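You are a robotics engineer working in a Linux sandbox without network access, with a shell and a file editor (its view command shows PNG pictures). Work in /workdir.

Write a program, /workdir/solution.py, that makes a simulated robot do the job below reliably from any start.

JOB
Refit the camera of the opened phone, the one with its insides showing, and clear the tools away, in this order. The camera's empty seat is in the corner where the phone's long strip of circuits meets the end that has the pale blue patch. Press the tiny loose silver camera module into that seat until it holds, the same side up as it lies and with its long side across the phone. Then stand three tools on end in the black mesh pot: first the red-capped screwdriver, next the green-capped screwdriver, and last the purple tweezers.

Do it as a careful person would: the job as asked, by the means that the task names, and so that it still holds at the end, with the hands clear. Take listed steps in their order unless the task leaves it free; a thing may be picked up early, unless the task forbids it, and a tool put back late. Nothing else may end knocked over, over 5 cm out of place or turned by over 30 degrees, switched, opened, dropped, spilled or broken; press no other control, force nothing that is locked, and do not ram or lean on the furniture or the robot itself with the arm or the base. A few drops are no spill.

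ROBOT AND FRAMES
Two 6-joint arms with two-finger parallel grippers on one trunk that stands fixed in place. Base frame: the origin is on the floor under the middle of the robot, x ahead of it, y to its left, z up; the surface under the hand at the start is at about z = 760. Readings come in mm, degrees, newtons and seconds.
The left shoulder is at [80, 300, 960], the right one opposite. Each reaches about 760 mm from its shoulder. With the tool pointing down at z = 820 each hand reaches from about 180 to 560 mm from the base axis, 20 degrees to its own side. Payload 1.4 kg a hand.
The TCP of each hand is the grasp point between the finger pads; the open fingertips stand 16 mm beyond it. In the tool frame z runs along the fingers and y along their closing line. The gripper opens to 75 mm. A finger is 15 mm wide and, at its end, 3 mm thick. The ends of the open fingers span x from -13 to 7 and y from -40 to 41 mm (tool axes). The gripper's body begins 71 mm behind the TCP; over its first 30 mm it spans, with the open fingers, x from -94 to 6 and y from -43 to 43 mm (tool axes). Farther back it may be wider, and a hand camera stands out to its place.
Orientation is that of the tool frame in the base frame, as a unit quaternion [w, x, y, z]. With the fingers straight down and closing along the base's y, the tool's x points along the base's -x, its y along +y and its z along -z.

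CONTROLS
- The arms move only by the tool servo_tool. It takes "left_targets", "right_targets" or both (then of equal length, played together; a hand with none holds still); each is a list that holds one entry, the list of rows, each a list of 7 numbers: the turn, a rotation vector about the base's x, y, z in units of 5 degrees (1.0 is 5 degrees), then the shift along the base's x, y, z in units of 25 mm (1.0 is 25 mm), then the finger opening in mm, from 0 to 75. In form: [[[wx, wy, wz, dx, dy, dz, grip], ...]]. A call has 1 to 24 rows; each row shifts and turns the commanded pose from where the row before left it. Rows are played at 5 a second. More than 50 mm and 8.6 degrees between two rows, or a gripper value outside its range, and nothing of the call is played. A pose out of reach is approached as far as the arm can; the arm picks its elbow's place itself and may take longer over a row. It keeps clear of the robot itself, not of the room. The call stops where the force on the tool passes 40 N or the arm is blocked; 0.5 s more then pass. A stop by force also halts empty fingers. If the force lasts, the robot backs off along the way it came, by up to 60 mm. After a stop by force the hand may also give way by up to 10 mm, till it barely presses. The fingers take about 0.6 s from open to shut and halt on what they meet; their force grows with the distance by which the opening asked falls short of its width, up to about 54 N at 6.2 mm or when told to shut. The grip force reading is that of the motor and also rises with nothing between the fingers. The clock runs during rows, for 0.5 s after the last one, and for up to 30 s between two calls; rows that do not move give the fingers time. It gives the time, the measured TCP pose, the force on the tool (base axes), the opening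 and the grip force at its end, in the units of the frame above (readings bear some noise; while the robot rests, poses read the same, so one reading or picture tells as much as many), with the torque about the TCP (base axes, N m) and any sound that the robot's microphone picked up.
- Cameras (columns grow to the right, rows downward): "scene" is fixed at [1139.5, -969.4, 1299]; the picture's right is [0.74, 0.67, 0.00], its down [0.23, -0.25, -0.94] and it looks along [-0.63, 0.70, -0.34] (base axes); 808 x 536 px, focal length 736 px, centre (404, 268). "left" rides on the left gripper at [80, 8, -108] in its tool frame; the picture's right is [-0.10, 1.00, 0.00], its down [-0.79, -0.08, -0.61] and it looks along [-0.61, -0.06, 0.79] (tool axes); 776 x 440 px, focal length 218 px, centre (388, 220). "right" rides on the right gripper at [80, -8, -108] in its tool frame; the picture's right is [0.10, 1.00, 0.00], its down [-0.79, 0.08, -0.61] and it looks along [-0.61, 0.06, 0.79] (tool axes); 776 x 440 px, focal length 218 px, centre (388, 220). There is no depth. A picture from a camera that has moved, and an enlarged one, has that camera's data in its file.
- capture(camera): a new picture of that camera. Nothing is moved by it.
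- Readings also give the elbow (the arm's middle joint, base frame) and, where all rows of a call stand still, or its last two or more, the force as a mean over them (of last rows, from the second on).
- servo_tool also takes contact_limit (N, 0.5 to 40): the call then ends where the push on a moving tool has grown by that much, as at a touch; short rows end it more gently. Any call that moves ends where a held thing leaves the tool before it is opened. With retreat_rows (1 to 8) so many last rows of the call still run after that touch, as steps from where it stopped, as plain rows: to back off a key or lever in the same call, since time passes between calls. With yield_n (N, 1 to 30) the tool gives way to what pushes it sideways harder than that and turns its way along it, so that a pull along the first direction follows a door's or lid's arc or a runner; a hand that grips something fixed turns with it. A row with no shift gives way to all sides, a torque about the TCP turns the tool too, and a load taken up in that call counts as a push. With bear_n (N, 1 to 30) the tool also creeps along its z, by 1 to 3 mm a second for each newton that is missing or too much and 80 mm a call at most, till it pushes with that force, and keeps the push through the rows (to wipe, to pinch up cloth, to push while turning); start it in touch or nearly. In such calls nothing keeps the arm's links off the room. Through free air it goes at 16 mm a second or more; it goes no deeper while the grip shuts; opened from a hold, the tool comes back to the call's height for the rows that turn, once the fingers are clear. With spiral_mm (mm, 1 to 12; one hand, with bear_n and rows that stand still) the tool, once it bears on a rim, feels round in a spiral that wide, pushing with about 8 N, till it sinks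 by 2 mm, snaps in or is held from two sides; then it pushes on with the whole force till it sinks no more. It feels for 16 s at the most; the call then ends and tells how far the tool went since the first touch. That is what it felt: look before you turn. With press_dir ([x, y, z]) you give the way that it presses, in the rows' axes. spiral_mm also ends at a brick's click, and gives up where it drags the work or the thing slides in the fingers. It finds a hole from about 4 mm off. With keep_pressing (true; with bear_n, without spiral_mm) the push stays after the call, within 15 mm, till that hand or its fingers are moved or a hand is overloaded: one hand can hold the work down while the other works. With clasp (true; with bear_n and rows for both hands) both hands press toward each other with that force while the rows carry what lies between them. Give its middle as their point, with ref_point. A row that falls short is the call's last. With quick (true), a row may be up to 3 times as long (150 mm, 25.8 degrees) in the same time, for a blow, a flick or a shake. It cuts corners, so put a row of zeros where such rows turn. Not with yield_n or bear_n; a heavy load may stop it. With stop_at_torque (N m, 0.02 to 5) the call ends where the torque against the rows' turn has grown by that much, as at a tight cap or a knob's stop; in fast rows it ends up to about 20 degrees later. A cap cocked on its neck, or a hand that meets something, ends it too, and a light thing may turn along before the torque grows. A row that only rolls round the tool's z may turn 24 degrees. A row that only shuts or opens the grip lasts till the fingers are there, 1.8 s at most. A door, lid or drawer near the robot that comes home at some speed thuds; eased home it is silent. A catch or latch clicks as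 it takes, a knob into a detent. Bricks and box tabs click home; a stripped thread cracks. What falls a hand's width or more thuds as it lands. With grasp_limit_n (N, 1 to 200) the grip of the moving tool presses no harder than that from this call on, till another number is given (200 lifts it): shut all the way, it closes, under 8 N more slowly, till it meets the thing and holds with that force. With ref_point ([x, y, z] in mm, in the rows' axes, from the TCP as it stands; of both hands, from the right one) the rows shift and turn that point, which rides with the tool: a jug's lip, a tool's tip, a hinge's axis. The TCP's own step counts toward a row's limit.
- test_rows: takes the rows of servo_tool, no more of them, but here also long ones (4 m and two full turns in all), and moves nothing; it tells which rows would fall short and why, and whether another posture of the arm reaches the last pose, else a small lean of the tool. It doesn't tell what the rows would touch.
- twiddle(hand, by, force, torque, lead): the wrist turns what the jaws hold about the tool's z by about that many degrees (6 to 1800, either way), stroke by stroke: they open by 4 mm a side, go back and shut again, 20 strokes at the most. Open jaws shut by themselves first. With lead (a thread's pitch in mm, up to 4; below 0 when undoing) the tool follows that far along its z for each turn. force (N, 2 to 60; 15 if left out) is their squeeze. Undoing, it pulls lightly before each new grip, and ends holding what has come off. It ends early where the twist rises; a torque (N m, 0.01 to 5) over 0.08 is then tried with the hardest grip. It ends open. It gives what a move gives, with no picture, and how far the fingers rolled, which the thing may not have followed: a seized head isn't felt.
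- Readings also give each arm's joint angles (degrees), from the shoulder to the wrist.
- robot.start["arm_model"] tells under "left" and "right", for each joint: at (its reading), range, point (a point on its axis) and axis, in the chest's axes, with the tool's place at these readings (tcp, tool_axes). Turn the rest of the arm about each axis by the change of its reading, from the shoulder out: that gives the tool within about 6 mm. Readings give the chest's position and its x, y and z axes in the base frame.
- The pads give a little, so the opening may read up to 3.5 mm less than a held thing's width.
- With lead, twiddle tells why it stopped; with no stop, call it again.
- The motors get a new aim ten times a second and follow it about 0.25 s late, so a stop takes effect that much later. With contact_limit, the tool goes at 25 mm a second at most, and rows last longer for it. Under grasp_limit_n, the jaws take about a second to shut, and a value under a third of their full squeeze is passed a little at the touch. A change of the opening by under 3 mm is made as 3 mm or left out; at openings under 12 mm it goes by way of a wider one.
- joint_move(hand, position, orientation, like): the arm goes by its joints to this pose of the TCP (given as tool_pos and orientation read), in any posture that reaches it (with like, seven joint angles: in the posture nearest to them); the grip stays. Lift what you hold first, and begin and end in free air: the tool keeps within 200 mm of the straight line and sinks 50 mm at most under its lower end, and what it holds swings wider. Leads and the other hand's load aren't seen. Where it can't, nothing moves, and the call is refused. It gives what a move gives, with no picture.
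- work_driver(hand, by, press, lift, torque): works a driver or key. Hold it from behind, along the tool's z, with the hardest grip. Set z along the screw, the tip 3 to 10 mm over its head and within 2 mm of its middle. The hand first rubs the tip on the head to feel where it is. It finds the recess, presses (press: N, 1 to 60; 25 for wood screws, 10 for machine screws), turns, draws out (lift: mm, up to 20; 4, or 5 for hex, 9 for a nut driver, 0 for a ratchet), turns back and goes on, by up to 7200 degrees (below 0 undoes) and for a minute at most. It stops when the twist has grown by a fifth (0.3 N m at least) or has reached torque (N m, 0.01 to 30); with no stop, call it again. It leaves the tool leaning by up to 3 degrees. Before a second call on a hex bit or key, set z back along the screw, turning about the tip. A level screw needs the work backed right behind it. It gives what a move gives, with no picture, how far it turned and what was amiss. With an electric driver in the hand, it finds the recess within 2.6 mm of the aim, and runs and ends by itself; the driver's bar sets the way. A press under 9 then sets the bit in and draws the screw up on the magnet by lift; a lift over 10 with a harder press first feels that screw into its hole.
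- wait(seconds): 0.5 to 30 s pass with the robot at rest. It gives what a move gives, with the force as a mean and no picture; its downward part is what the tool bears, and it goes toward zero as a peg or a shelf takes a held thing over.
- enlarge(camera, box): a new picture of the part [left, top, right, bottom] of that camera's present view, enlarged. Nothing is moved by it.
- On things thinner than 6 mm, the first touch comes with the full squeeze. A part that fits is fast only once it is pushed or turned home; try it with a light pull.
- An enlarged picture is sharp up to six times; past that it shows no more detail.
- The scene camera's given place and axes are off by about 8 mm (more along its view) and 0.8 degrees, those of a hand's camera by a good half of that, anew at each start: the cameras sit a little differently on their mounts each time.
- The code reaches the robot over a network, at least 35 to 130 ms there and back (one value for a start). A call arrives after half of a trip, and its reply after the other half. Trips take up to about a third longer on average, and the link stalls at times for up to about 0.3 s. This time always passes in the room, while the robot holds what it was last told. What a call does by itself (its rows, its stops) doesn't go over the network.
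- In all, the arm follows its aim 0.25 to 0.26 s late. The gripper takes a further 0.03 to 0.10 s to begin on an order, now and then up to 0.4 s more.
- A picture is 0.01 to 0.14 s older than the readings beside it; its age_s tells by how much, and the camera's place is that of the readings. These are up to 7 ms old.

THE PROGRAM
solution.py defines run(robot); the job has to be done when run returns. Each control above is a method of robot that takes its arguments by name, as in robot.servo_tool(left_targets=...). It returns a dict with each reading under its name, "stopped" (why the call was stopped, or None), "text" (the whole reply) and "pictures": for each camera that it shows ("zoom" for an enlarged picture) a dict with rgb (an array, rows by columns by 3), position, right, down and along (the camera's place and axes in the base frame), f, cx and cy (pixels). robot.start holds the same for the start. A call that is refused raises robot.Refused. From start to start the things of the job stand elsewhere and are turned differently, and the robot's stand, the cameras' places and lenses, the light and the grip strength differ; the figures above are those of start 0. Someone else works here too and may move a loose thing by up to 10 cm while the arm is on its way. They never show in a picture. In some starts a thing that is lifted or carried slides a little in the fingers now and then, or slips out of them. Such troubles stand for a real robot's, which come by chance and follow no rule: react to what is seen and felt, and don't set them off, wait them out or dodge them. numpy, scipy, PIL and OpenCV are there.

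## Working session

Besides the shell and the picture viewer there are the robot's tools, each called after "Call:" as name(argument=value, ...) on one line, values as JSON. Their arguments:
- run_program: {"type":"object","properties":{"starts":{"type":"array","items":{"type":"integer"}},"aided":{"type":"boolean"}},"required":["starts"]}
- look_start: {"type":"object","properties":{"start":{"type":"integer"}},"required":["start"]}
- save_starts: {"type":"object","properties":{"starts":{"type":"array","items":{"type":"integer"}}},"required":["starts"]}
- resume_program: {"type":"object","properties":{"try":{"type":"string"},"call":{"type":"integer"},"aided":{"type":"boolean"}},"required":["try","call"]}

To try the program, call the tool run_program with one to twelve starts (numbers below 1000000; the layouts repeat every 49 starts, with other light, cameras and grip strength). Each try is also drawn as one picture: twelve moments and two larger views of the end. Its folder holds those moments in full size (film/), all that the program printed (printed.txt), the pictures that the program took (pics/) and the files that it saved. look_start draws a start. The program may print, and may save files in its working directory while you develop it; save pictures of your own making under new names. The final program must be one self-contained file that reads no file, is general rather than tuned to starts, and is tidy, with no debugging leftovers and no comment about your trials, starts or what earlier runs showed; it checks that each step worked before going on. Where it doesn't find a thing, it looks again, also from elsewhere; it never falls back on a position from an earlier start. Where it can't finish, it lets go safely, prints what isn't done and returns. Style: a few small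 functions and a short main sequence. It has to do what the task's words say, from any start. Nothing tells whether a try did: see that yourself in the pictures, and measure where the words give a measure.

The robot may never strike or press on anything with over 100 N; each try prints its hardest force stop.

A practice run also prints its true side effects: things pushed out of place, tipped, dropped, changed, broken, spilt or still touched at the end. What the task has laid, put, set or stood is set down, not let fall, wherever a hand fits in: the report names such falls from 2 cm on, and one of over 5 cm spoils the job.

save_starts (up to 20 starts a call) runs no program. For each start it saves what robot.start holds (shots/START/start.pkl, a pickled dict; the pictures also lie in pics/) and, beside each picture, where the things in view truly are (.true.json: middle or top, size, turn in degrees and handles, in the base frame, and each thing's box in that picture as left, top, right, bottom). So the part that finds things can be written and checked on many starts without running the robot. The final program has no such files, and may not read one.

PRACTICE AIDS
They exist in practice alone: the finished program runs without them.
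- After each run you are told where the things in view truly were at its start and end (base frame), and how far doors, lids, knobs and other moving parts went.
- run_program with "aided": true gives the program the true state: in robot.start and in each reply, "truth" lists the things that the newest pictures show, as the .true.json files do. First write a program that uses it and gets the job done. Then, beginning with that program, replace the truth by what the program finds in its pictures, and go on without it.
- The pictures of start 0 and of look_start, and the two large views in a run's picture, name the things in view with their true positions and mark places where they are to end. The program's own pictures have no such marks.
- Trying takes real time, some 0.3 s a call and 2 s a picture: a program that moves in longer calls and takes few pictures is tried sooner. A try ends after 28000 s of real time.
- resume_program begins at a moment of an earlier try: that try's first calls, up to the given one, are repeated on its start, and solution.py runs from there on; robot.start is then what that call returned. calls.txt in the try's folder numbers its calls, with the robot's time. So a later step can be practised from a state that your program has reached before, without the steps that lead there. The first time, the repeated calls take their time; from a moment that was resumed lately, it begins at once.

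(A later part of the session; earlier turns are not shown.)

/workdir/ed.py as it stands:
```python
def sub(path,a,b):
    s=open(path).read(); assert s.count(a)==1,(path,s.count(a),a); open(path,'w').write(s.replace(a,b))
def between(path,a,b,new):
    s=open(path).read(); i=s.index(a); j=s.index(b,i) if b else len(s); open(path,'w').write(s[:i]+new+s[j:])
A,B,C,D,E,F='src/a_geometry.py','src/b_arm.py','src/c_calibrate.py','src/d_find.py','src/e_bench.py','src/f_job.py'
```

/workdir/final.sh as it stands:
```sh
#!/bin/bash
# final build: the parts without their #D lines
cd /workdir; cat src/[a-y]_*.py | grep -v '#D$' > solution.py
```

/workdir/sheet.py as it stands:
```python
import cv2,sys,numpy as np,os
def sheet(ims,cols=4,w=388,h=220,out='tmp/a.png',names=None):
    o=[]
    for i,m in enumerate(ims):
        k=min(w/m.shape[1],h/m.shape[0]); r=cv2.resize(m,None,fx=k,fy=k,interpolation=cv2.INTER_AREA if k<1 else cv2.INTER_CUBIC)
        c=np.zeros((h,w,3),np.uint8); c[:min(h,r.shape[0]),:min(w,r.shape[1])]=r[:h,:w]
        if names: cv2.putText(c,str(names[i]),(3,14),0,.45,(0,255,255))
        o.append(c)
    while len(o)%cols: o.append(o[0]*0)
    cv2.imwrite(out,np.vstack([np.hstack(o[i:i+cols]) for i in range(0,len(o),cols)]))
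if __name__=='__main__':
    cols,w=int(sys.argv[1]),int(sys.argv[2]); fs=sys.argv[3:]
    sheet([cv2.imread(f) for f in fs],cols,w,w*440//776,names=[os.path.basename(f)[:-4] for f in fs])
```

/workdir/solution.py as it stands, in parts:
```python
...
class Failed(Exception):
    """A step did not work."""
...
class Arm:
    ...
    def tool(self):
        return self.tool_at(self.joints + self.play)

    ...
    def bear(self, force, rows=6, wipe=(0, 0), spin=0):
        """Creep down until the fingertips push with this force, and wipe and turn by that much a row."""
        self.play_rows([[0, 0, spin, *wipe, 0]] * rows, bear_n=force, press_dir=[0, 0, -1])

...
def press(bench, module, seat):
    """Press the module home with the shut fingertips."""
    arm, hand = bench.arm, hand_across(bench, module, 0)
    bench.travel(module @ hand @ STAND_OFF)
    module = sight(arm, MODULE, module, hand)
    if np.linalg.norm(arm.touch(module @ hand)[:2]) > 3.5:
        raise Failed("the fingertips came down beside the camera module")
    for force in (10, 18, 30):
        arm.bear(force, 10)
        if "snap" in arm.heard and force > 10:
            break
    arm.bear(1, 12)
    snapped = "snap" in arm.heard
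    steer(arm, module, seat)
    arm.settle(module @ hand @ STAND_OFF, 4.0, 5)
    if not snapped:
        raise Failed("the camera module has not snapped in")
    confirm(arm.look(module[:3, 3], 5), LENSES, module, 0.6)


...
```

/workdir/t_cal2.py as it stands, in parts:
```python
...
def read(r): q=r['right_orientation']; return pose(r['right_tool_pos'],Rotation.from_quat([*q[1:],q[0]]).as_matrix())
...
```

View /workdir/tmp/a.png

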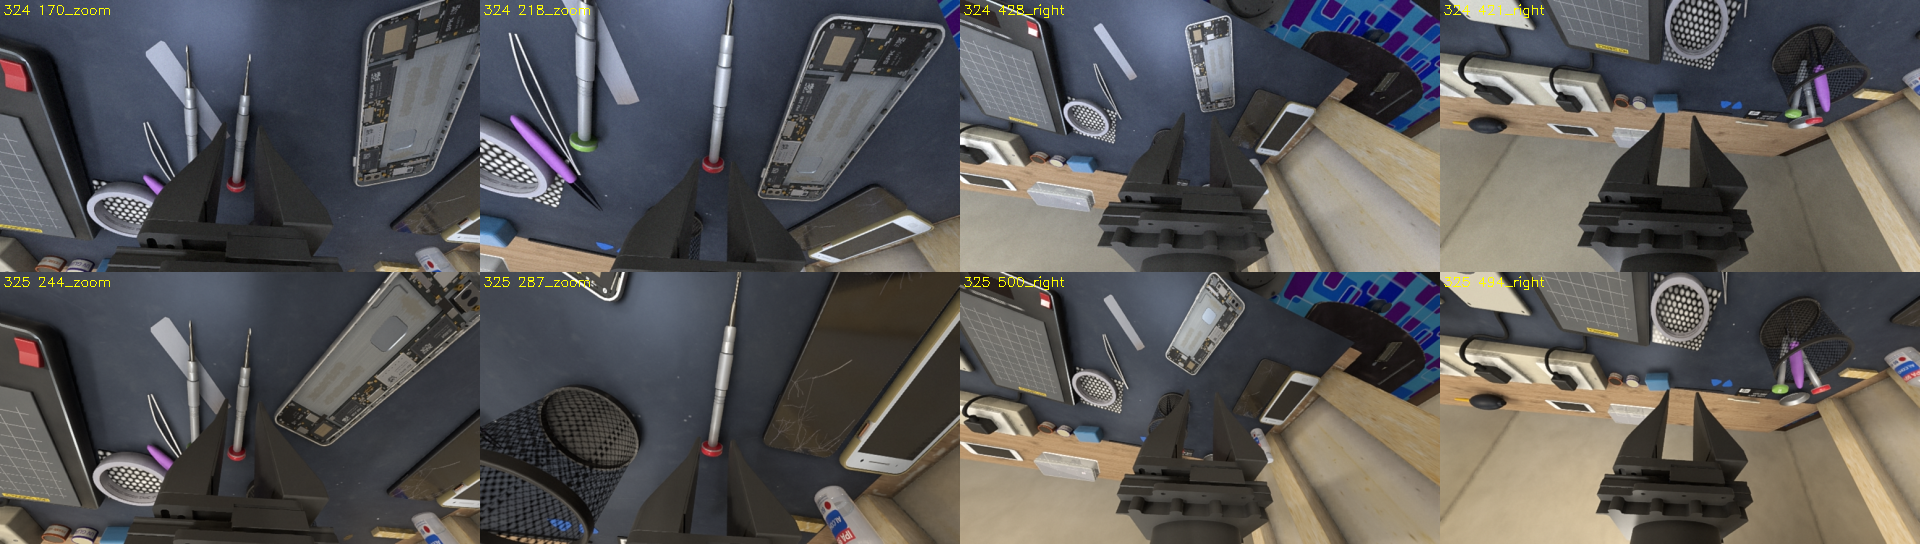

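View /workdir/runs/048_start328/film.png

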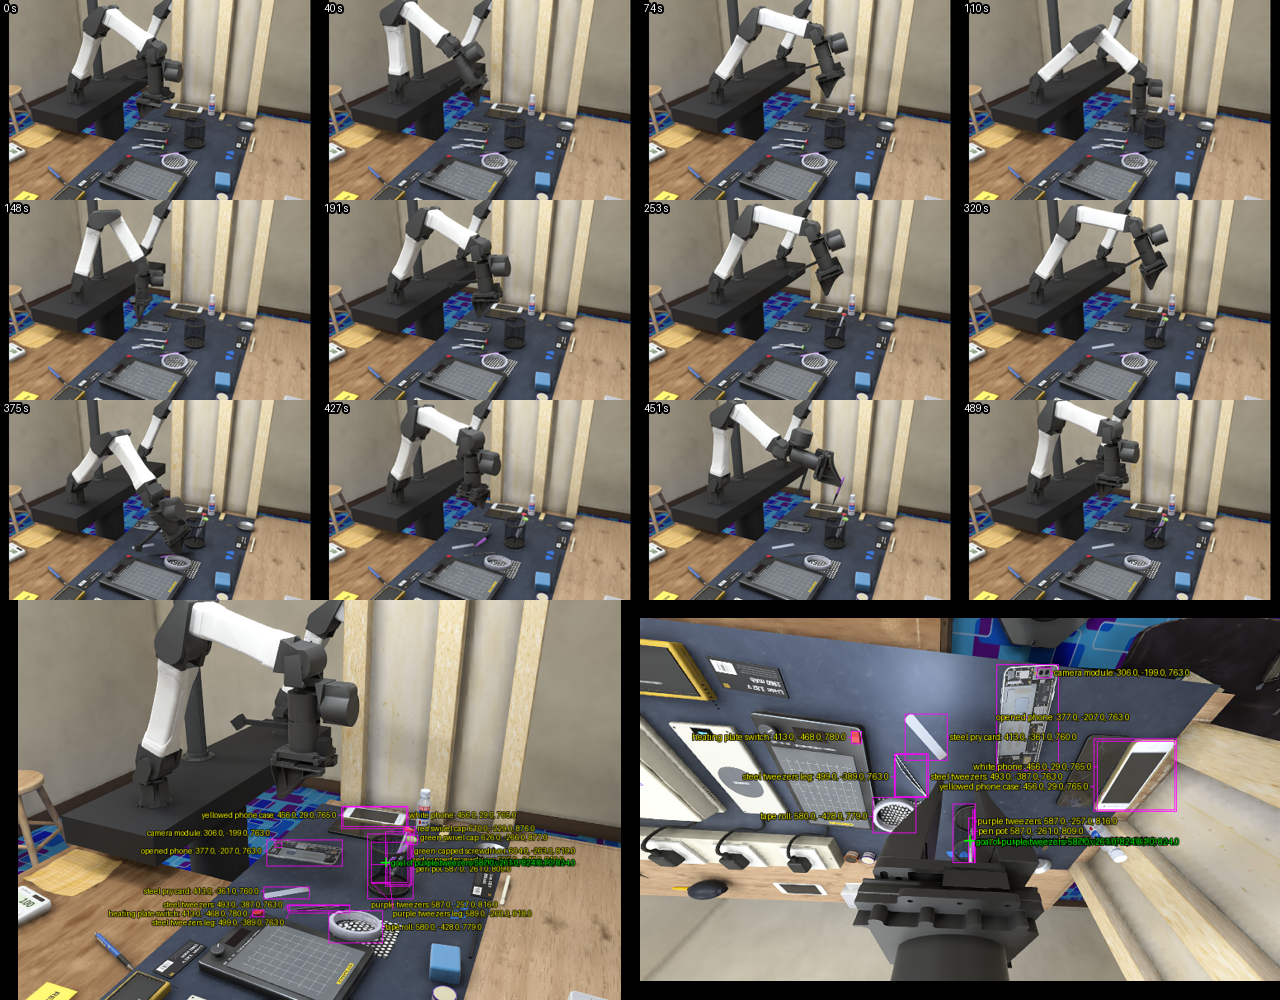

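```bash
cd /workdir && python sheet.py 3 620 runs/048_start324/pics/{129,143}_zoom.png runs/048_start325/pics/{082,108,142,170,199,206,218}_zoom.png
```

```text
(no output)
```

View /workdir/tmp/a.png

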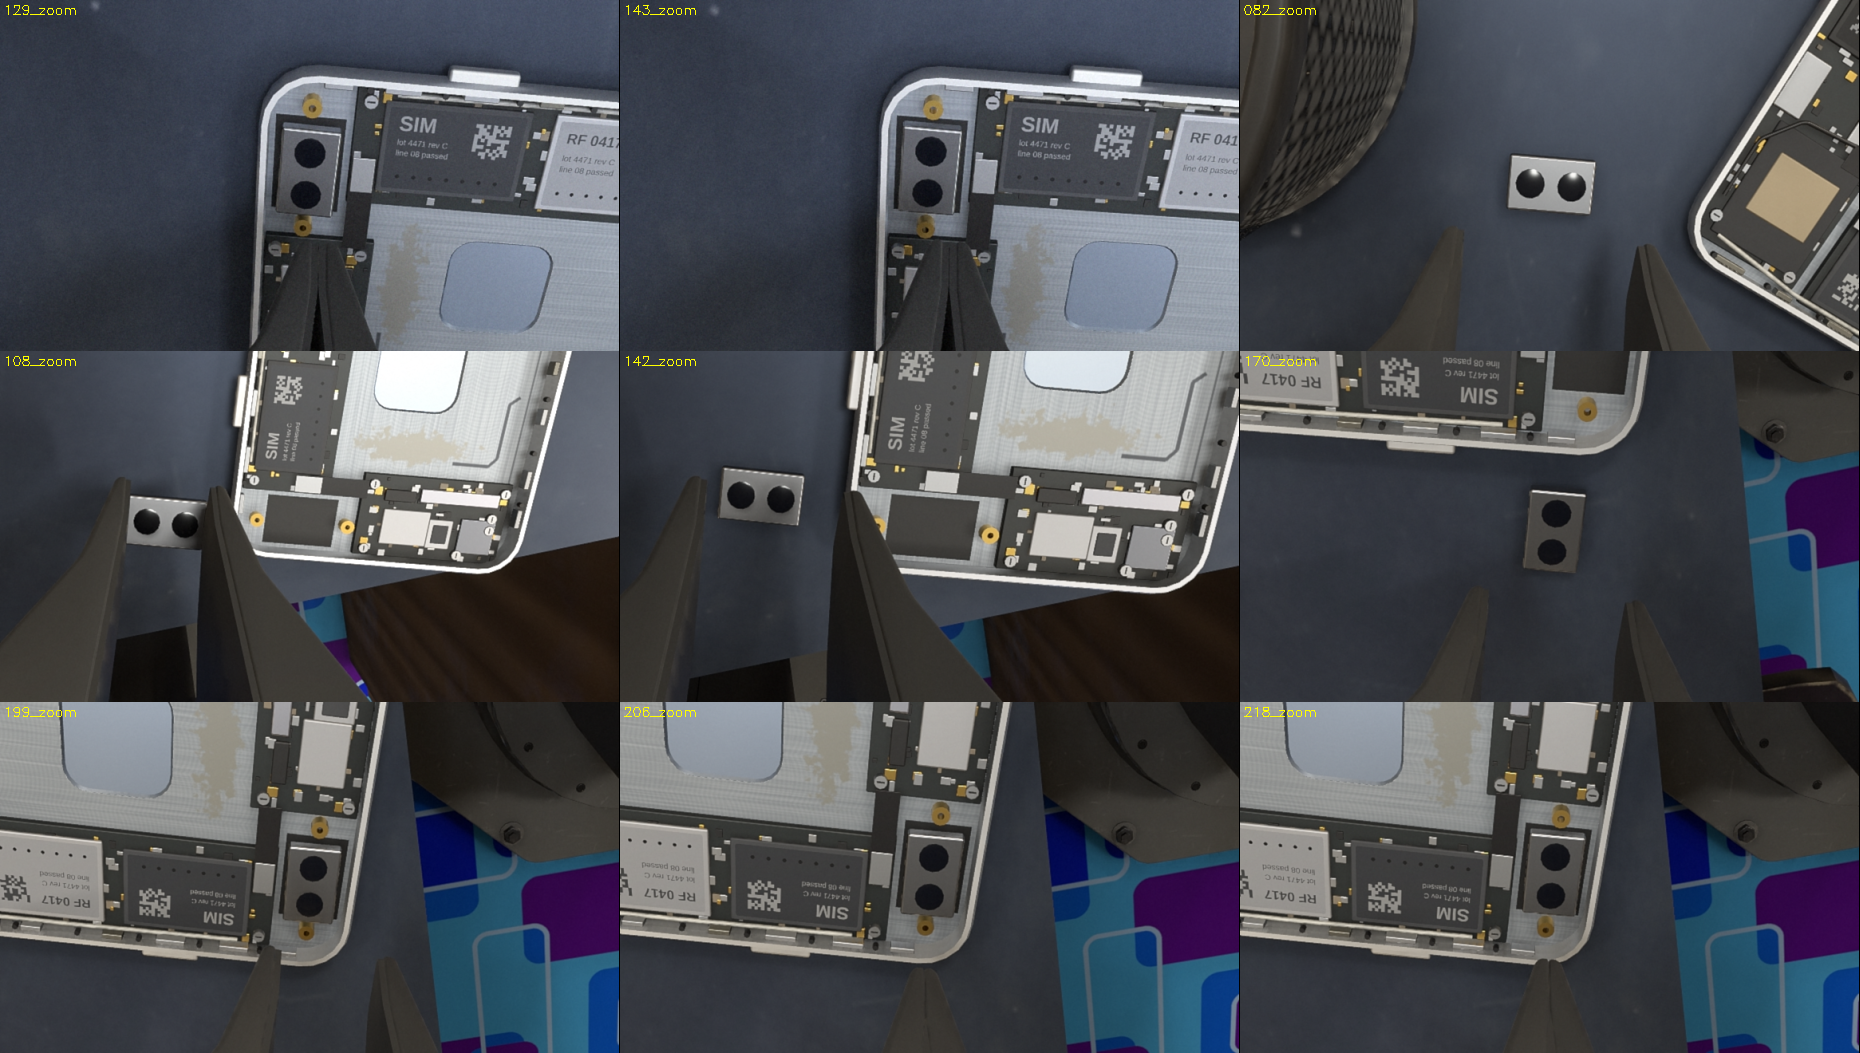

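```bash
cd /workdir && python - <<'EOF'
from ed import *
sub(F,'''        arm.bear(force, 10)
        if "snap" in arm.heard and force > 10:
''','''        arm.bear(force, 10)
        if arm.tool()[2, 3] < (module @ hand)[2, 3] - 15:
            raise Failed("the phone has given way under the fingertips")
        if "snap" in arm.heard and force > 10:
''')
EOF
./final.sh && rm -rf tmp/src_v10 && cp -r src tmp/src_v10 && cp solution.py tmp/final_v10.py && python -c "import ast;ast.parse(open('solution.py').read())" && awk 'length>120{print FILENAME": "FNR}' solution.py; grep -n "#D\|dump(\|open(\|pickle" solution.py; grep -n "#" solution.py | cut -c1-150; grep -h "bear 30\|bear 18" runs/0[234]*/log.txt | sed 's/.*tip \[//' | awk '{print $3}' | tr -d ']' | sort -n | head -8 | tr '\n' ' '
```

```text
23:# The arm: base of the first joint, link lengths, wrist centre to TCP, joint ranges.
42:# ---------------------------------------------------------------- geometry
124:# ---------------------------------------------------------------- the arm and its camera
128:# Spread of the errors that calibrate() finds: five joint zeros, camera shift, camera turn, wrist sag.
337:# ---------------------------------------------------------------- calibration
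339:# x, y, z, yaw, pitch, lean: views of the whole bench from well above the pot, with every joint turned both ways.
425:# ---------------------------------------------------------------- finding things
563:# ---------------------------------------------------------------- the bench and the room on it
570:# What the log of red, green and blue must exceed the mat's by, in each of two mixes, to count as a tool's colour.
731:# ---------------------------------------------------------------- planning
733:# A way to take a thing from above: the pose of the tool in the thing's frame, with the fingertips on the bench.
735:# From a grip to where the camera sees that spot in front of the fingertips: from above, and from close beside it.
756:# The module is tipped onto its long edge by taking it with the hand pitched forward and letting go pitched backward.
853:    # A hand that is pitched backward runs out of reach in a wide turn.
860:# ---------------------------------------------------------------- taking and laying
923:# ---------------------------------------------------------------- the camera module
1078:# ---------------------------------------------------------------- the tools
1118:# ---------------------------------------------------------------- the job
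682.72 690.38 757.14 757.82 757.82 757.91 758.12 758.2 
```

Call:
run_program(starts=[330,331,332,333,334,335,336,337,338,339,340,341])

```text
start 330: the program ran to its end; ended at 583 s after 414 calls; force stops 0; side effects: none; picture: runs/049_start330/film.png
truly, at the start (base frame, mm): opened phone middle [422.0, -144.0, 763.0], turned 157.0 degrees; red-capped screwdriver middle [478.0, -267.0, 766.0], turned 87.0 degrees; pen pot middle [611.0, -125.0, 809.0], turned -91.0 degrees; green-capped screwdriver middle [482.0, -310.0, 766.0], turned 87.0 degrees; purple tweezers middle [634.0, -241.0, 764.0], turned 49.0 degrees; steel pry card middle [463.0, -310.0, 760.0], turned -138.0 degrees; heating plate switch middle [463.0, -418.0, 780.0], turned to -11.0 degrees (shut -11.0, open 11.0); green swivel cap middle [543.0, -302.0, 770.0], turned to -2.9 degrees (shut 0.0, open 360.0); red swivel cap middle [539.0, -259.0, 770.0], turned to -2.9 degrees (shut 0.0, open 360.0); steel tweezers leg middle [548.0, -329.0, 763.0], turned to -0.0 degrees (shut 0.0, open 1.0); steel tweezers middle [543.0, -325.0, 763.0], turned -154.0 degrees; camera module middle [540.0, -170.0, 761.0], turned -82.0 degrees; tape roll middle [616.0, -370.0, 770.0], turned -160.0 degrees; heating plate dial middle [464.0, -541.0, 788.0], turned to 0.0 degrees (shut 0.0, open 240.0); purple tweezers leg middle [630.0, -242.0, 764.0], turned to -0.0 degrees (shut 0.0, open 1.0); bubble wrap middle [632.0, -366.0, 761.0], its own corners [[583.0, -314.0, 761.0], [577.0, -410.0, 761.0], [680.0, -418.0, 761.0], [687.0, -322.0, 761.0]], 100% lying open
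truly, at the end (base frame, mm): opened phone middle [422.0, -144.0, 763.0], turned 157.0 degrees; red-capped screwdriver middle [619.0, -112.0, 818.0], turned 56.0 degrees; pen pot middle [611.0, -125.0, 809.0], turned -91.0 degrees; green-capped screwdriver middle [612.0, -122.0, 813.0], turned -25.0 degrees; purple tweezers middle [607.0, -128.0, 820.0], turned -134.0 degrees; steel pry card middle [463.0, -311.0, 760.0], turned -138.0 degrees; heating plate switch middle [463.0, -418.0, 780.0], turned to -11.0 degrees (shut -11.0, open 11.0); opened phone side key middle [444.0, -195.0, 764.0], slid to -0.0 (shut 0.0, open 1.0); camera module middle [478.0, -188.0, 763.0], turned -23.0 degrees; steel tweezers leg middle [548.0, -329.0, 763.0], turned to -0.0 degrees (shut 0.0, open 1.0); steel tweezers middle [543.0, -325.0, 763.0], turned -154.0 degrees; white phone middle [506.0, 79.0, 765.0], turned -85.0 degrees; yellowed phone case middle [506.0, 79.0, 765.0], turned -85.0 degrees; heating plate dial middle [464.0, -541.0, 788.0], turned to 0.0 degrees (shut 0.0, open 240.0); tape roll middle [616.0, -370.0, 770.0], turned -160.0 degrees; used phone battery middle [400.0, -555.0, 762.0], turned -94.0 degrees
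truly, parts that move: heating plate switch turns from -11 (shut) to 11 (open) degrees: -11 at the start, -11 to -11 on the way, -11 at the end; green swivel cap turns from 0 (shut) to 360 (open) degrees: -2.9 at the start, -30.7 to -2.9 on the way, -30.5 at the end; red swivel cap turns from 0 (shut) to 360 (open) degrees: -2.9 at the start, -2.9 to 25.8 on the way, 25.8 at the end; steel tweezers leg turns from 0 (shut) to 1 (open) degrees: -0 at the start, -0 to -0 on the way, -0 at the end; heating plate dial turns from 0 (shut) to 240 (open) degrees: 0 at the start, 0 to 0 on the way, 0 at the end; purple tweezers leg turns from 0 (shut) to 1 (open) degrees: -0 at the start, -0 to -0 on the way, -0 at the end; white phone side key slides from 0 (shut) to 1 (open) mm: -0 at the start, -0 to -0 on the way, -0 at the end; opened phone side key slides from 0 (shut) to 1 (open) mm: -0 at the start, -0 to -0 on the way, -0 at the end
The job is done.

start 331: the program ran to its end; ended at 488 s after 357 calls; force stops 0; side effects: steel tweezers was pushed out of place; picture: runs/049_start331/film.png
truly, at the start (base frame, mm): opened phone middle [405.0, -156.0, 763.0], turned -100.0 degrees; red-capped screwdriver middle [428.0, -267.0, 766.0], turned 87.0 degrees; pen pot middle [569.0, -185.0, 809.0], turned -132.0 degrees; green-capped screwdriver middle [432.0, -310.0, 766.0], turned 87.0 degrees; purple tweezers middle [553.0, -313.0, 766.0], turned 39.0 degrees; steel pry card middle [413.0, -310.0, 760.0], turned -138.0 degrees; green swivel cap middle [493.0, -302.0, 770.0], turned to -2.9 degrees (shut 0.0, open 360.0); red swivel cap middle [489.0, -259.0, 770.0], turned to -2.9 degrees (shut 0.0, open 360.0); heating plate switch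 middle [413.0, -418.0, 780.0], turned to -11.0 degrees (shut -11.0, open 11.0); steel tweezers leg middle [498.0, -329.0, 763.0], turned to -0.0 degrees (shut 0.0, open 1.0); steel tweezers middle [493.0, -325.0, 763.0], turned -154.0 degrees; purple tweezers leg middle [549.0, -313.0, 766.0], turned to -0.0 degrees (shut 0.0, open 1.0); camera module middle [490.0, -170.0, 761.0], turned -82.0 degrees; tape roll middle [566.0, -370.0, 770.0], turned -160.0 degrees; bubble wrap middle [582.0, -366.0, 761.0], its own corners [[533.0, -314.0, 761.0], [527.0, -410.0, 761.0], [631.0, -418.0, 761.0], [637.0, -322.0, 761.0]], 100% lying open; screen heating plate middle [511.0, -494.0, 771.0], turned -93.0 degrees
truly, at the end (base frame, mm): opened phone middle [405.0, -155.0, 763.0], turned -100.0 degrees; red-capped screwdriver middle [646.0, -108.0, 821.0], turned 133.0 degrees; pen pot middle [634.0, -125.0, 809.0], turned -125.0 degrees; green-capped screwdriver middle [637.0, -116.0, 813.0], turned 71.0 degrees; purple tweezers middle [633.0, -125.0, 818.0], turned -138.0 degrees; steel pry card middle [413.0, -310.0, 760.0], turned -138.0 degrees; steel tweezers leg middle [467.0, -256.0, 763.0], turned to -0.0 degrees (shut 0.0, open 1.0); steel tweezers middle [461.0, -254.0, 763.0], turned -133.0 degrees; heating plate switch middle [413.0, -418.0, 780.0], turned to -11.0 degrees (shut -11.0, open 11.0); tape roll middle [566.0, -370.0, 770.0], turned -160.0 degrees; white phone middle [456.0, 79.0, 765.0], turned -85.0 degrees; yellowed phone case middle [456.0, 79.0, 765.0], turned -85.0 degrees; bubble wrap middle [582.0, -366.0, 761.0], its own corners [[533.0, -314.0, 761.0], [527.0, -410.0, 761.0], [631.0, -418.0, 761.0], [637.0, -322.0, 761.0]], 100%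 lying open; camera module middle [435.0, -91.0, 763.0], turned -100.0 degrees; screen heating plate middle [511.0, -494.0, 771.0], turned -93.0 degrees; lid middle [580.0, 73.0, 852.0], turned 14.0 degrees
truly, parts that move: green swivel cap turns from 0 (shut) to 360 (open) degrees: -2.9 at the start, -13.1 to -0.2 on the way, -13.1 at the end; red swivel cap turns from 0 (shut) to 360 (open) degrees: -2.9 at the start, -10.1 to -2.9 on the way, -6.8 at the end; heating plate switch turns from -11 (shut) to 11 (open) degrees: -11 at the start, -11 to -11 on the way, -11 at the end; steel tweezers leg turns from 0 (shut) to 1 (open) degrees: -0 at the start, -0 to -0 on the way, -0 at the end; purple tweezers leg turns from 0 (shut) to 1 (open) degrees: -0 at the start, -0 to 1.1 on the way, -0 at the end; heating plate dial turns from 0 (shut) to 240 (open) degrees: 0 at the start, 0 to 0 on the way, 0 at the end; cracked black phone side key slides from 0 (shut) to 1 (open) mm: -0 at the start, -0 to -0 on the way, -0 at the end; white phone side key slides from 0 (shut) to 1 (open) mm: -0 at the start, -0 to -0 on the way, -0 at the end
The job is done.

start 332: the program ran to its end; ended at 608 s after 422 calls; force stops 0; side effects: none; picture: runs/049_start332/film.png
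truly, at the start (base frame, mm): opened phone middle [374.0, -182.0, 763.0], turned -9.0 degrees; red-capped screwdriver middle [428.0, -267.0, 766.0], turned 87.0 degrees; pen pot middle [597.0, -131.0, 809.0], turned 14.0 degrees; green-capped screwdriver middle [432.0, -310.0, 766.0], turned 87.0 degrees; purple tweezers middle [553.0, -313.0, 766.0], turned 39.0 degrees; steel pry card middle [413.0, -310.0, 760.0], turned -138.0 degrees; green swivel cap middle [493.0, -302.0, 770.0], turned to -2.9 degrees (shut 0.0, open 360.0); red swivel cap middle [489.0, -259.0, 770.0], turned to -2.9 degrees (shut 0.0, open 360.0); heating plate switch middle [413.0, -418.0, 780.0], turned to -11.0 degrees (shut -11.0, open 11.0); steel tweezers leg middle [498.0, -329.0, 763.0], turned to -0.0 degrees (shut 0.0, open 1.0); steel tweezers middle [493.0, -325.0, 763.0], turned -154.0 degrees; purple tweezers leg middle [549.0, -313.0, 766.0], turned to -0.0 degrees (shut 0.0, open 1.0); camera module middle [490.0, -170.0, 761.0], turned -82.0 degrees; tape roll middle [566.0, -370.0, 770.0], turned -160.0 degrees; bubble wrap middle [582.0, -366.0, 761.0], its own corners [[533.0, -314.0, 761.0], [527.0, -410.0, 761.0], [631.0, -418.0, 761.0], [637.0, -322.0, 761.0]], 100% lying open; screen heating plate middle [511.0, -494.0, 771.0], turned -93.0 degrees
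truly, at the end (base frame, mm): opened phone middle [374.0, -182.0, 763.0], turned -9.0 degrees; red-capped screwdriver middle [594.0, -125.0, 813.0], turned 0.0 degrees; pen pot middle [599.0, -130.0, 809.0], turned 15.0 degrees; green-capped screwdriver middle [605.0, -125.0, 813.0], turned -3.0 degrees; purple tweezers middle [596.0, -138.0, 820.0], turned -173.0 degrees; steel pry card middle [413.0, -310.0, 760.0], turned -138.0 degrees; heating plate switch middle [413.0, -418.0, 780.0], turned to -11.0 degrees (shut -11.0, open 11.0); steel tweezers leg middle [498.0, -329.0, 763.0], turned to -0.0 degrees (shut 0.0, open 1.0); steel tweezers middle [493.0, -325.0, 763.0], turned -154.0 degrees; camera module middle [309.0, -153.0, 763.0], turned -7.0 degrees; white phone middle [456.0, 79.0, 765.0], turned -85.0 degrees; yellowed phone case middle [456.0, 79.0, 765.0], turned -85.0 degrees; tape roll middle [566.0, -370.0, 770.0], turned -160.0 degrees; bubble wrap middle [582.0, -366.0, 761.0], its own corners [[533.0, -314.0, 761.0], [527.0, -410.0, 761.0], [631.0, -418.0, 761.0], [637.0, -322.0, 761.0]], 100% lying open; purple tweezers leg middle [598.0, -141.0, 822.0], turned to -0.0 degrees (shut 0.0, open 1.0); lid middle [580.0, 73.0, 852.0], turned 14.0 degrees
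truly, parts that move: green swivel cap turns from 0 (shut) to 360 (open) degrees: -2.9 at the start, -11.6 to -2.9 on the way, -8.9 at the end; red swivel cap turns from 0 (shut) to 360 (open) degrees: -2.9 at the start, -5.6 to 6.2 on the way, 5.1 at the end; heating plate switch turns from -11 (shut) to 11 (open) degrees: -11 at the start, -11 to -11 on the way, -11 at the end; steel tweezers leg turns from 0 (shut) to 1 (open) degrees: -0 at the start, -0 to -0 on the way, -0 at the end; purple tweezers leg turns from 0 (shut) to 1 (open) degrees: -0 at the start, -0 to 1.1 on the way, -0 at the end; heating plate dial turns from 0 (shut) to 240 (open) degrees: 0 at the start, 0 to 0 on the way, 0 at the end; cracked black phone side key slides from 0 (shut) to 1 (open) mm: -0 at the start, -0 to -0 on the way, -0 at the end; opened phone side key slides from 0 (shut) to 1 (open) mm: -0 at the start, -0 to -0 on the way, -0 at the end
Trying again: the pair of purple tweezers is not where it should be
The job is done.

start 333: the program ran to its end; ended at 614 s after 455 calls; force stops 0; side effects: none; picture: runs/049_start333/film.png
truly, at the start (base frame, mm): opened phone middle [372.0, -134.0, 763.0], turned -179.0 degrees; red-capped screwdriver middle [428.0, -267.0, 766.0], turned 87.0 degrees; pen pot middle [561.0, -194.0, 809.0], turned 91.0 degrees; green-capped screwdriver middle [432.0, -310.0, 766.0], turned 87.0 degrees; purple tweezers middle [553.0, -313.0, 766.0], turned 39.0 degrees; steel pry card middle [413.0, -310.0, 760.0], turned -138.0 degrees; green swivel cap middle [493.0, -302.0, 770.0], turned to -2.9 degrees (shut 0.0, open 360.0); red swivel cap middle [489.0, -259.0, 770.0], turned to -2.9 degrees (shut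 0.0, open 360.0); heating plate switch middle [413.0, -418.0, 780.0], turned to -11.0 degrees (shut -11.0, open 11.0); steel tweezers leg middle [498.0, -329.0, 763.0], turned to -0.0 degrees (shut 0.0, open 1.0); steel tweezers middle [493.0, -325.0, 763.0], turned -154.0 degrees; opened phone side key middle [413.0, -171.0, 764.0], slid to -0.0 (shut 0.0, open 1.0); purple tweezers leg middle [549.0, -313.0, 766.0], turned to -0.0 degrees (shut 0.0, open 1.0); camera module middle [490.0, -170.0, 761.0], turned -82.0 degrees; tape roll middle [566.0, -370.0, 770.0], turned -160.0 degrees; bubble wrap middle [582.0, -366.0, 761.0], its own corners [[533.0, -314.0, 761.0], [527.0, -410.0, 761.0], [631.0, -418.0, 761.0], [637.0, -322.0, 761.0]], 100% lying open
truly, at the end (base frame, mm): opened phone middle [372.0, -134.0, 763.0], turned -179.0 degrees; red-capped screwdriver middle [567.0, -195.0, 813.0], turned -23.0 degrees; pen pot middle [562.0, -194.0, 809.0], turned 91.0 degrees; green-capped screwdriver middle [559.0, -205.0, 813.0], turned 13.0 degrees; purple tweezers middle [559.0, -195.0, 819.0], turned 178.0 degrees; steel pry card middle [412.0, -310.0, 760.0], turned -138.0 degrees; heating plate switch middle [413.0, -418.0, 780.0], turned to -11.0 degrees (shut -11.0, open 11.0); steel tweezers leg middle [498.0, -329.0, 763.0], turned to -0.0 degrees (shut 0.0, open 1.0); steel tweezers middle [493.0, -325.0, 763.0], turned -154.0 degrees; green swivel cap middle [594.0, -210.0, 864.0], turned to -2.8 degrees (shut 0.0, open 360.0); purple tweezers leg middle [562.0, -198.0, 821.0], turned to -0.0 degrees (shut 0.0, open 1.0); red swivel cap middle [580.0, -163.0, 864.0], turned to 3.2 degrees (shut 0.0, open 360.0); camera module middle [441.0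, -151.0, 763.0], turned 1.0 degrees; tape roll middle [566.0, -370.0, 770.0], turned -160.0 degrees; white phone middle [456.0, 79.0, 765.0], turned -85.0 degrees; yellowed phone case middle [456.0, 79.0, 765.0], turned -85.0 degrees
truly, parts that move: green swivel cap turns from 0 (shut) to 360 (open) degrees: -2.9 at the start, -3.9 to -2 on the way, -2.8 at the end; red swivel cap turns from 0 (shut) to 360 (open) degrees: -2.9 at the start, -6.6 to 6.2 on the way, 3.2 at the end; heating plate switch turns from -11 (shut) to 11 (open) degrees: -11 at the start, -11 to -11 on the way, -11 at the end; steel tweezers leg turns from 0 (shut) to 1 (open) degrees: -0 at the start, -0 to -0 on the way, -0 at the end; opened phone side key slides from 0 (shut) to 1 (open) mm: -0 at the start, -0 to -0 on the way, -0 at the end; purple tweezers leg turns from 0 (shut) to 1 (open) degrees: -0 at the start, -0 to 1.1 on the way, -0 at the end; heating plate dial turns from 0 (shut) to 240 (open) degrees: 0 at the start, 0 to 0 on the way, 0 at the end; cracked black phone side key slides from 0 (shut) to 1 (open) mm: -0 at the start, -0 to -0 on the way, -0 at the end
The job is done.

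start 334: the program ran to its end; ended at 530 s after 383 calls; force stops 0; side effects: none; picture: runs/049_start334/film.png
truly, at the start (base frame, mm): opened phone middle [374.0, -168.0, 763.0], turned 29.0 degrees; red-capped screwdriver middle [428.0, -267.0, 766.0], turned 87.0 degrees; pen pot middle [594.0, -199.0, 809.0], turned -22.0 degrees; green-capped screwdriver middle [432.0, -310.0, 766.0], turned 87.0 degrees; purple tweezers middle [401.0, -369.0, 764.0], turned -173.0 degrees; steel pry card middle [413.0, -310.0, 760.0], turned -138.0 degrees; purple tweezers leg middle [404.0, -372.0, 764.0], turned to -0.0 degrees (shut 0.0, open 1.0); green swivel cap middle [493.0, -302.0, 770.0], turned to -2.9 degrees (shut 0.0, open 360.0); red swivel cap middle [489.0, -259.0, 770.0], turned to -2.9 degrees (shut 0.0, open 360.0); heating plate switch middle [413.0, -418.0, 780.0], turned to -11.0 degrees (shut -11.0, open 11.0); steel tweezers leg middle [498.0, -329.0, 763.0], turned to -0.0 degrees (shut 0.0, open 1.0); steel tweezers middle [493.0, -325.0, 763.0], turned -154.0 degrees; camera module middle [490.0, -170.0, 761.0], turned -82.0 degrees; tape roll middle [566.0, -370.0, 770.0], turned -160.0 degrees; bubble wrap middle [582.0, -366.0, 761.0], its own corners [[533.0, -314.0, 761.0], [527.0, -410.0, 761.0], [630.0, -418.0, 761.0], [637.0, -322.0, 761.0]], 100% lying open; screen heating plate middle [511.0, -494.0, 771.0], turned -93.0 degrees
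truly, at the end (base frame, mm): opened phone middle [374.0, -168.0, 763.0], turned 29.0 degrees; red-capped screwdriver middle [643.0, -165.0, 813.0], turned 39.0 degrees; pen pot middle [633.0, -159.0, 809.0], turned -21.0 degrees; green-capped screwdriver middle [627.0, -172.0, 813.0], turned 70.0 degrees; purple tweezers middle [634.0, -157.0, 820.0], turned -172.0 degrees; steel pry card middle [413.0, -310.0, 760.0], turned -138.0 degrees; heating plate switch middle [413.0, -418.0, 780.0], turned to -11.0 degrees (shut -11.0, open 11.0); steel tweezers leg middle [498.0, -329.0, 763.0], turned to -0.0 degrees (shut 0.0, open 1.0); steel tweezers middle [493.0, -325.0, 763.0], turned -154.0 degrees; camera module middle [305.0, -185.0, 763.0], turned -151.0 degrees; white phone middle [456.0, 79.0, 765.0], turned -85.0 degrees; yellowed phone case middle [456.0, 79.0, 765.0], turned -85.0 degrees; tape roll middle [566.0, -370.0, 770.0], turned -160.0 degrees; bubble wrap middle [582.0, -366.0, 761.0], its own corners [[533.0, -314.0, 761.0], [527.0, -410.0, 761.0], [630.0, -418.0, 761.0], [637.0, -322.0, 761.0]], 100% lying open; lid middle [580.0, 73.0, 852.0], turned 14.0 degrees; heating plate dial middle [414.0, -541.0, 788.0], turned to 0.0 degrees (shut 0.0, open 240.0)
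truly, parts that move: purple tweezers leg turns from 0 (shut) to 1 (open) degrees: -0 at the start, -0 to -0 on the way, -0 at the end; green swivel cap turns from 0 (shut) to 360 (open) degrees: -2.9 at the start, -13.5 to -2.9 on the way, -13.5 at the end; red swivel cap turns from 0 (shut) to 360 (open) degrees: -2.9 at the start, -27.1 to -2.3 on the way, -11.8 at the end; heating plate switch turns from -11 (shut) to 11 (open) degrees: -11 at the start, -11 to -11 on the way, -11 at the end; steel tweezers leg turns from 0 (shut) to 1 (open) degrees: -0 at the start, -0 to -0 on the way, -0 at the end; heating plate dial turns from 0 (shut) to 240 (open) degrees: 0 at the start, 0 to 0 on the way, 0 at the end; cracked black phone side key slides from 0 (shut) to 1 (open) mm: -0 at the start, -0 to -0 on the way, -0 at the end; white phone side key slides from 0 (shut) to 1 (open) mm: -0 at the start, -0 to -0 on the way, -0 at the end
Trying again: stopped in row 16 (right hand): the held thing left the tool
Trying again: stopped in row 5 (right hand): the held thing left the tool
The job is done.

start 335: the program ran to its end; ended at 508 s after 374 calls; force stops 0; side effects: none; picture: runs/049_start335/film.png
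truly, at the start (base frame, mm): opened phone middle [411.0, -142.0, 763.0], turned -74.0 degrees; red-capped screwdriver middle [478.0, -267.0, 766.0], turned 87.0 degrees; pen pot middle [636.0, -204.0, 809.0], turned 107.0 degrees; green-capped screwdriver middle [482.0, -310.0, 766.0], turned 87.0 degrees; purple tweezers middle [603.0, -313.0, 766.0], turned 39.0 degrees; steel pry card middle [463.0, -310.0, 760.0], turned -138.0 degrees; heating plate switch middle [463.0, -418.0, 780.0], turned to -11.0 degrees (shut -11.0, open 11.0); green swivel cap middle [543.0, -302.0, 770.0], turned to -2.9 degrees (shut 0.0, open 360.0); red swivel cap middle [539.0, -259.0, 770.0], turned to -2.9 degrees (shut 0.0, open 360.0); steel tweezers leg middle [548.0, -329.0, 763.0], turned to -0.0 degrees (shut 0.0, open 1.0); steel tweezers middle [543.0, -325.0, 763.0], turned -154.0 degrees; camera module middle [540.0, -170.0, 761.0], turned -82.0 degrees; purple tweezers leg middle [599.0, -313.0, 766.0], turned to -0.0 degrees (shut 0.0, open 1.0); tape roll middle [616.0, -370.0, 770.0], turned -160.0 degrees; heating plate dial middle [464.0, -541.0, 788.0], turned to 0.0 degrees (shut 0.0, open 240.0); bubble wrap middle [632.0, -366.0, 761.0], its own corners [[583.0, -314.0, 761.0], [577.0, -410.0, 761.0], [681.0, -418.0, 761.0], [687.0, -322.0, 761.0]], 100% lying open
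truly, at the end (base frame, mm): opened phone middle [411.0, -142.0, 763.0], turned -74.0 degrees; red-capped screwdriver middle [647.0, -217.0, 813.0], turned -89.0 degrees; pen pot middle [638.0, -207.0, 809.0], turned 109.0 degrees; green-capped screwdriver middle [637.0, -214.0, 815.0], turned 103.0 degrees; purple tweezers middle [639.0, -204.0, 818.0], turned 144.0 degrees; steel pry card middle [460.0, -310.0, 760.0], turned -138.0 degrees; heating plate switch middle [463.0, -418.0, 780.0], turned to -11.0 degrees (shut -11.0, open 11.0); steel tweezers leg middle [548.0, -329.0, 763.0], turned to -0.0 degrees (shut 0.0, open 1.0); steel tweezers middle [543.0, -325.0, 763.0], turned -154.0 degrees; white phone middle [506.0, 79.0, 765.0], turned -85.0 degrees; yellowed phone case middle [506.0, 79.0, 765.0], turned -85.0 degrees; green swivel cap middle [654.0, -241.0, 868.0], turned to -31.7 degrees (shut 0.0, open 360.0); camera module middle [409.0, -71.0, 763.0], turned -73.0 degrees; tape roll middle [616.0, -370.0, 770.0], turned -160.0 degrees; purple tweezers leg middle [641.0, -207.0, 819.0], turned to 0.2 degrees (shut 0.0, open 1.0); heating plate dial middle [464.0, -541.0, 788.0], turned to 0.0 degrees (shut 0.0, open 240.0)
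truly, parts that move: heating plate switch turns from -11 (shut) to 11 (open) degrees: -11 at the start, -11 to -11 on the way, -11 at the end; green swivel cap turns from 0 (shut) to 360 (open) degrees: -2.9 at the start, -31.7 to 0.5 on the way, -31.7 at the end; red swivel cap turns from 0 (shut) to 360 (open) degrees: -2.9 at the start, -30.3 to -1.4 on the way, -1.5 at the end; steel tweezers leg turns from 0 (shut) to 1 (open) degrees: -0 at the start, -0 to -0 on the way, -0 at the end; purple tweezers leg turns from 0 (shut) to 1 (open) degrees: -0 at the start, -0 to 1.1 on the way, 0.2 at the end; heating plate dial turns from 0 (shut) to 240 (open) degrees: 0 at the start, 0 to 0 on the way, 0 at the end; white phone side key slides from 0 (shut) to 1 (open) mm: -0 at the start, -0 to -0 on the way, -0 at the end; cracked black phone side key slides from 0 (shut) to 1 (open) mm: -0 at the start, -0 to -0 on the way, -0 at the end
The job is done.

start 336: the program ran to its end; ended at 507 s after 364 calls; force stops 0; side effects: none; picture: runs/049_start336/film.png
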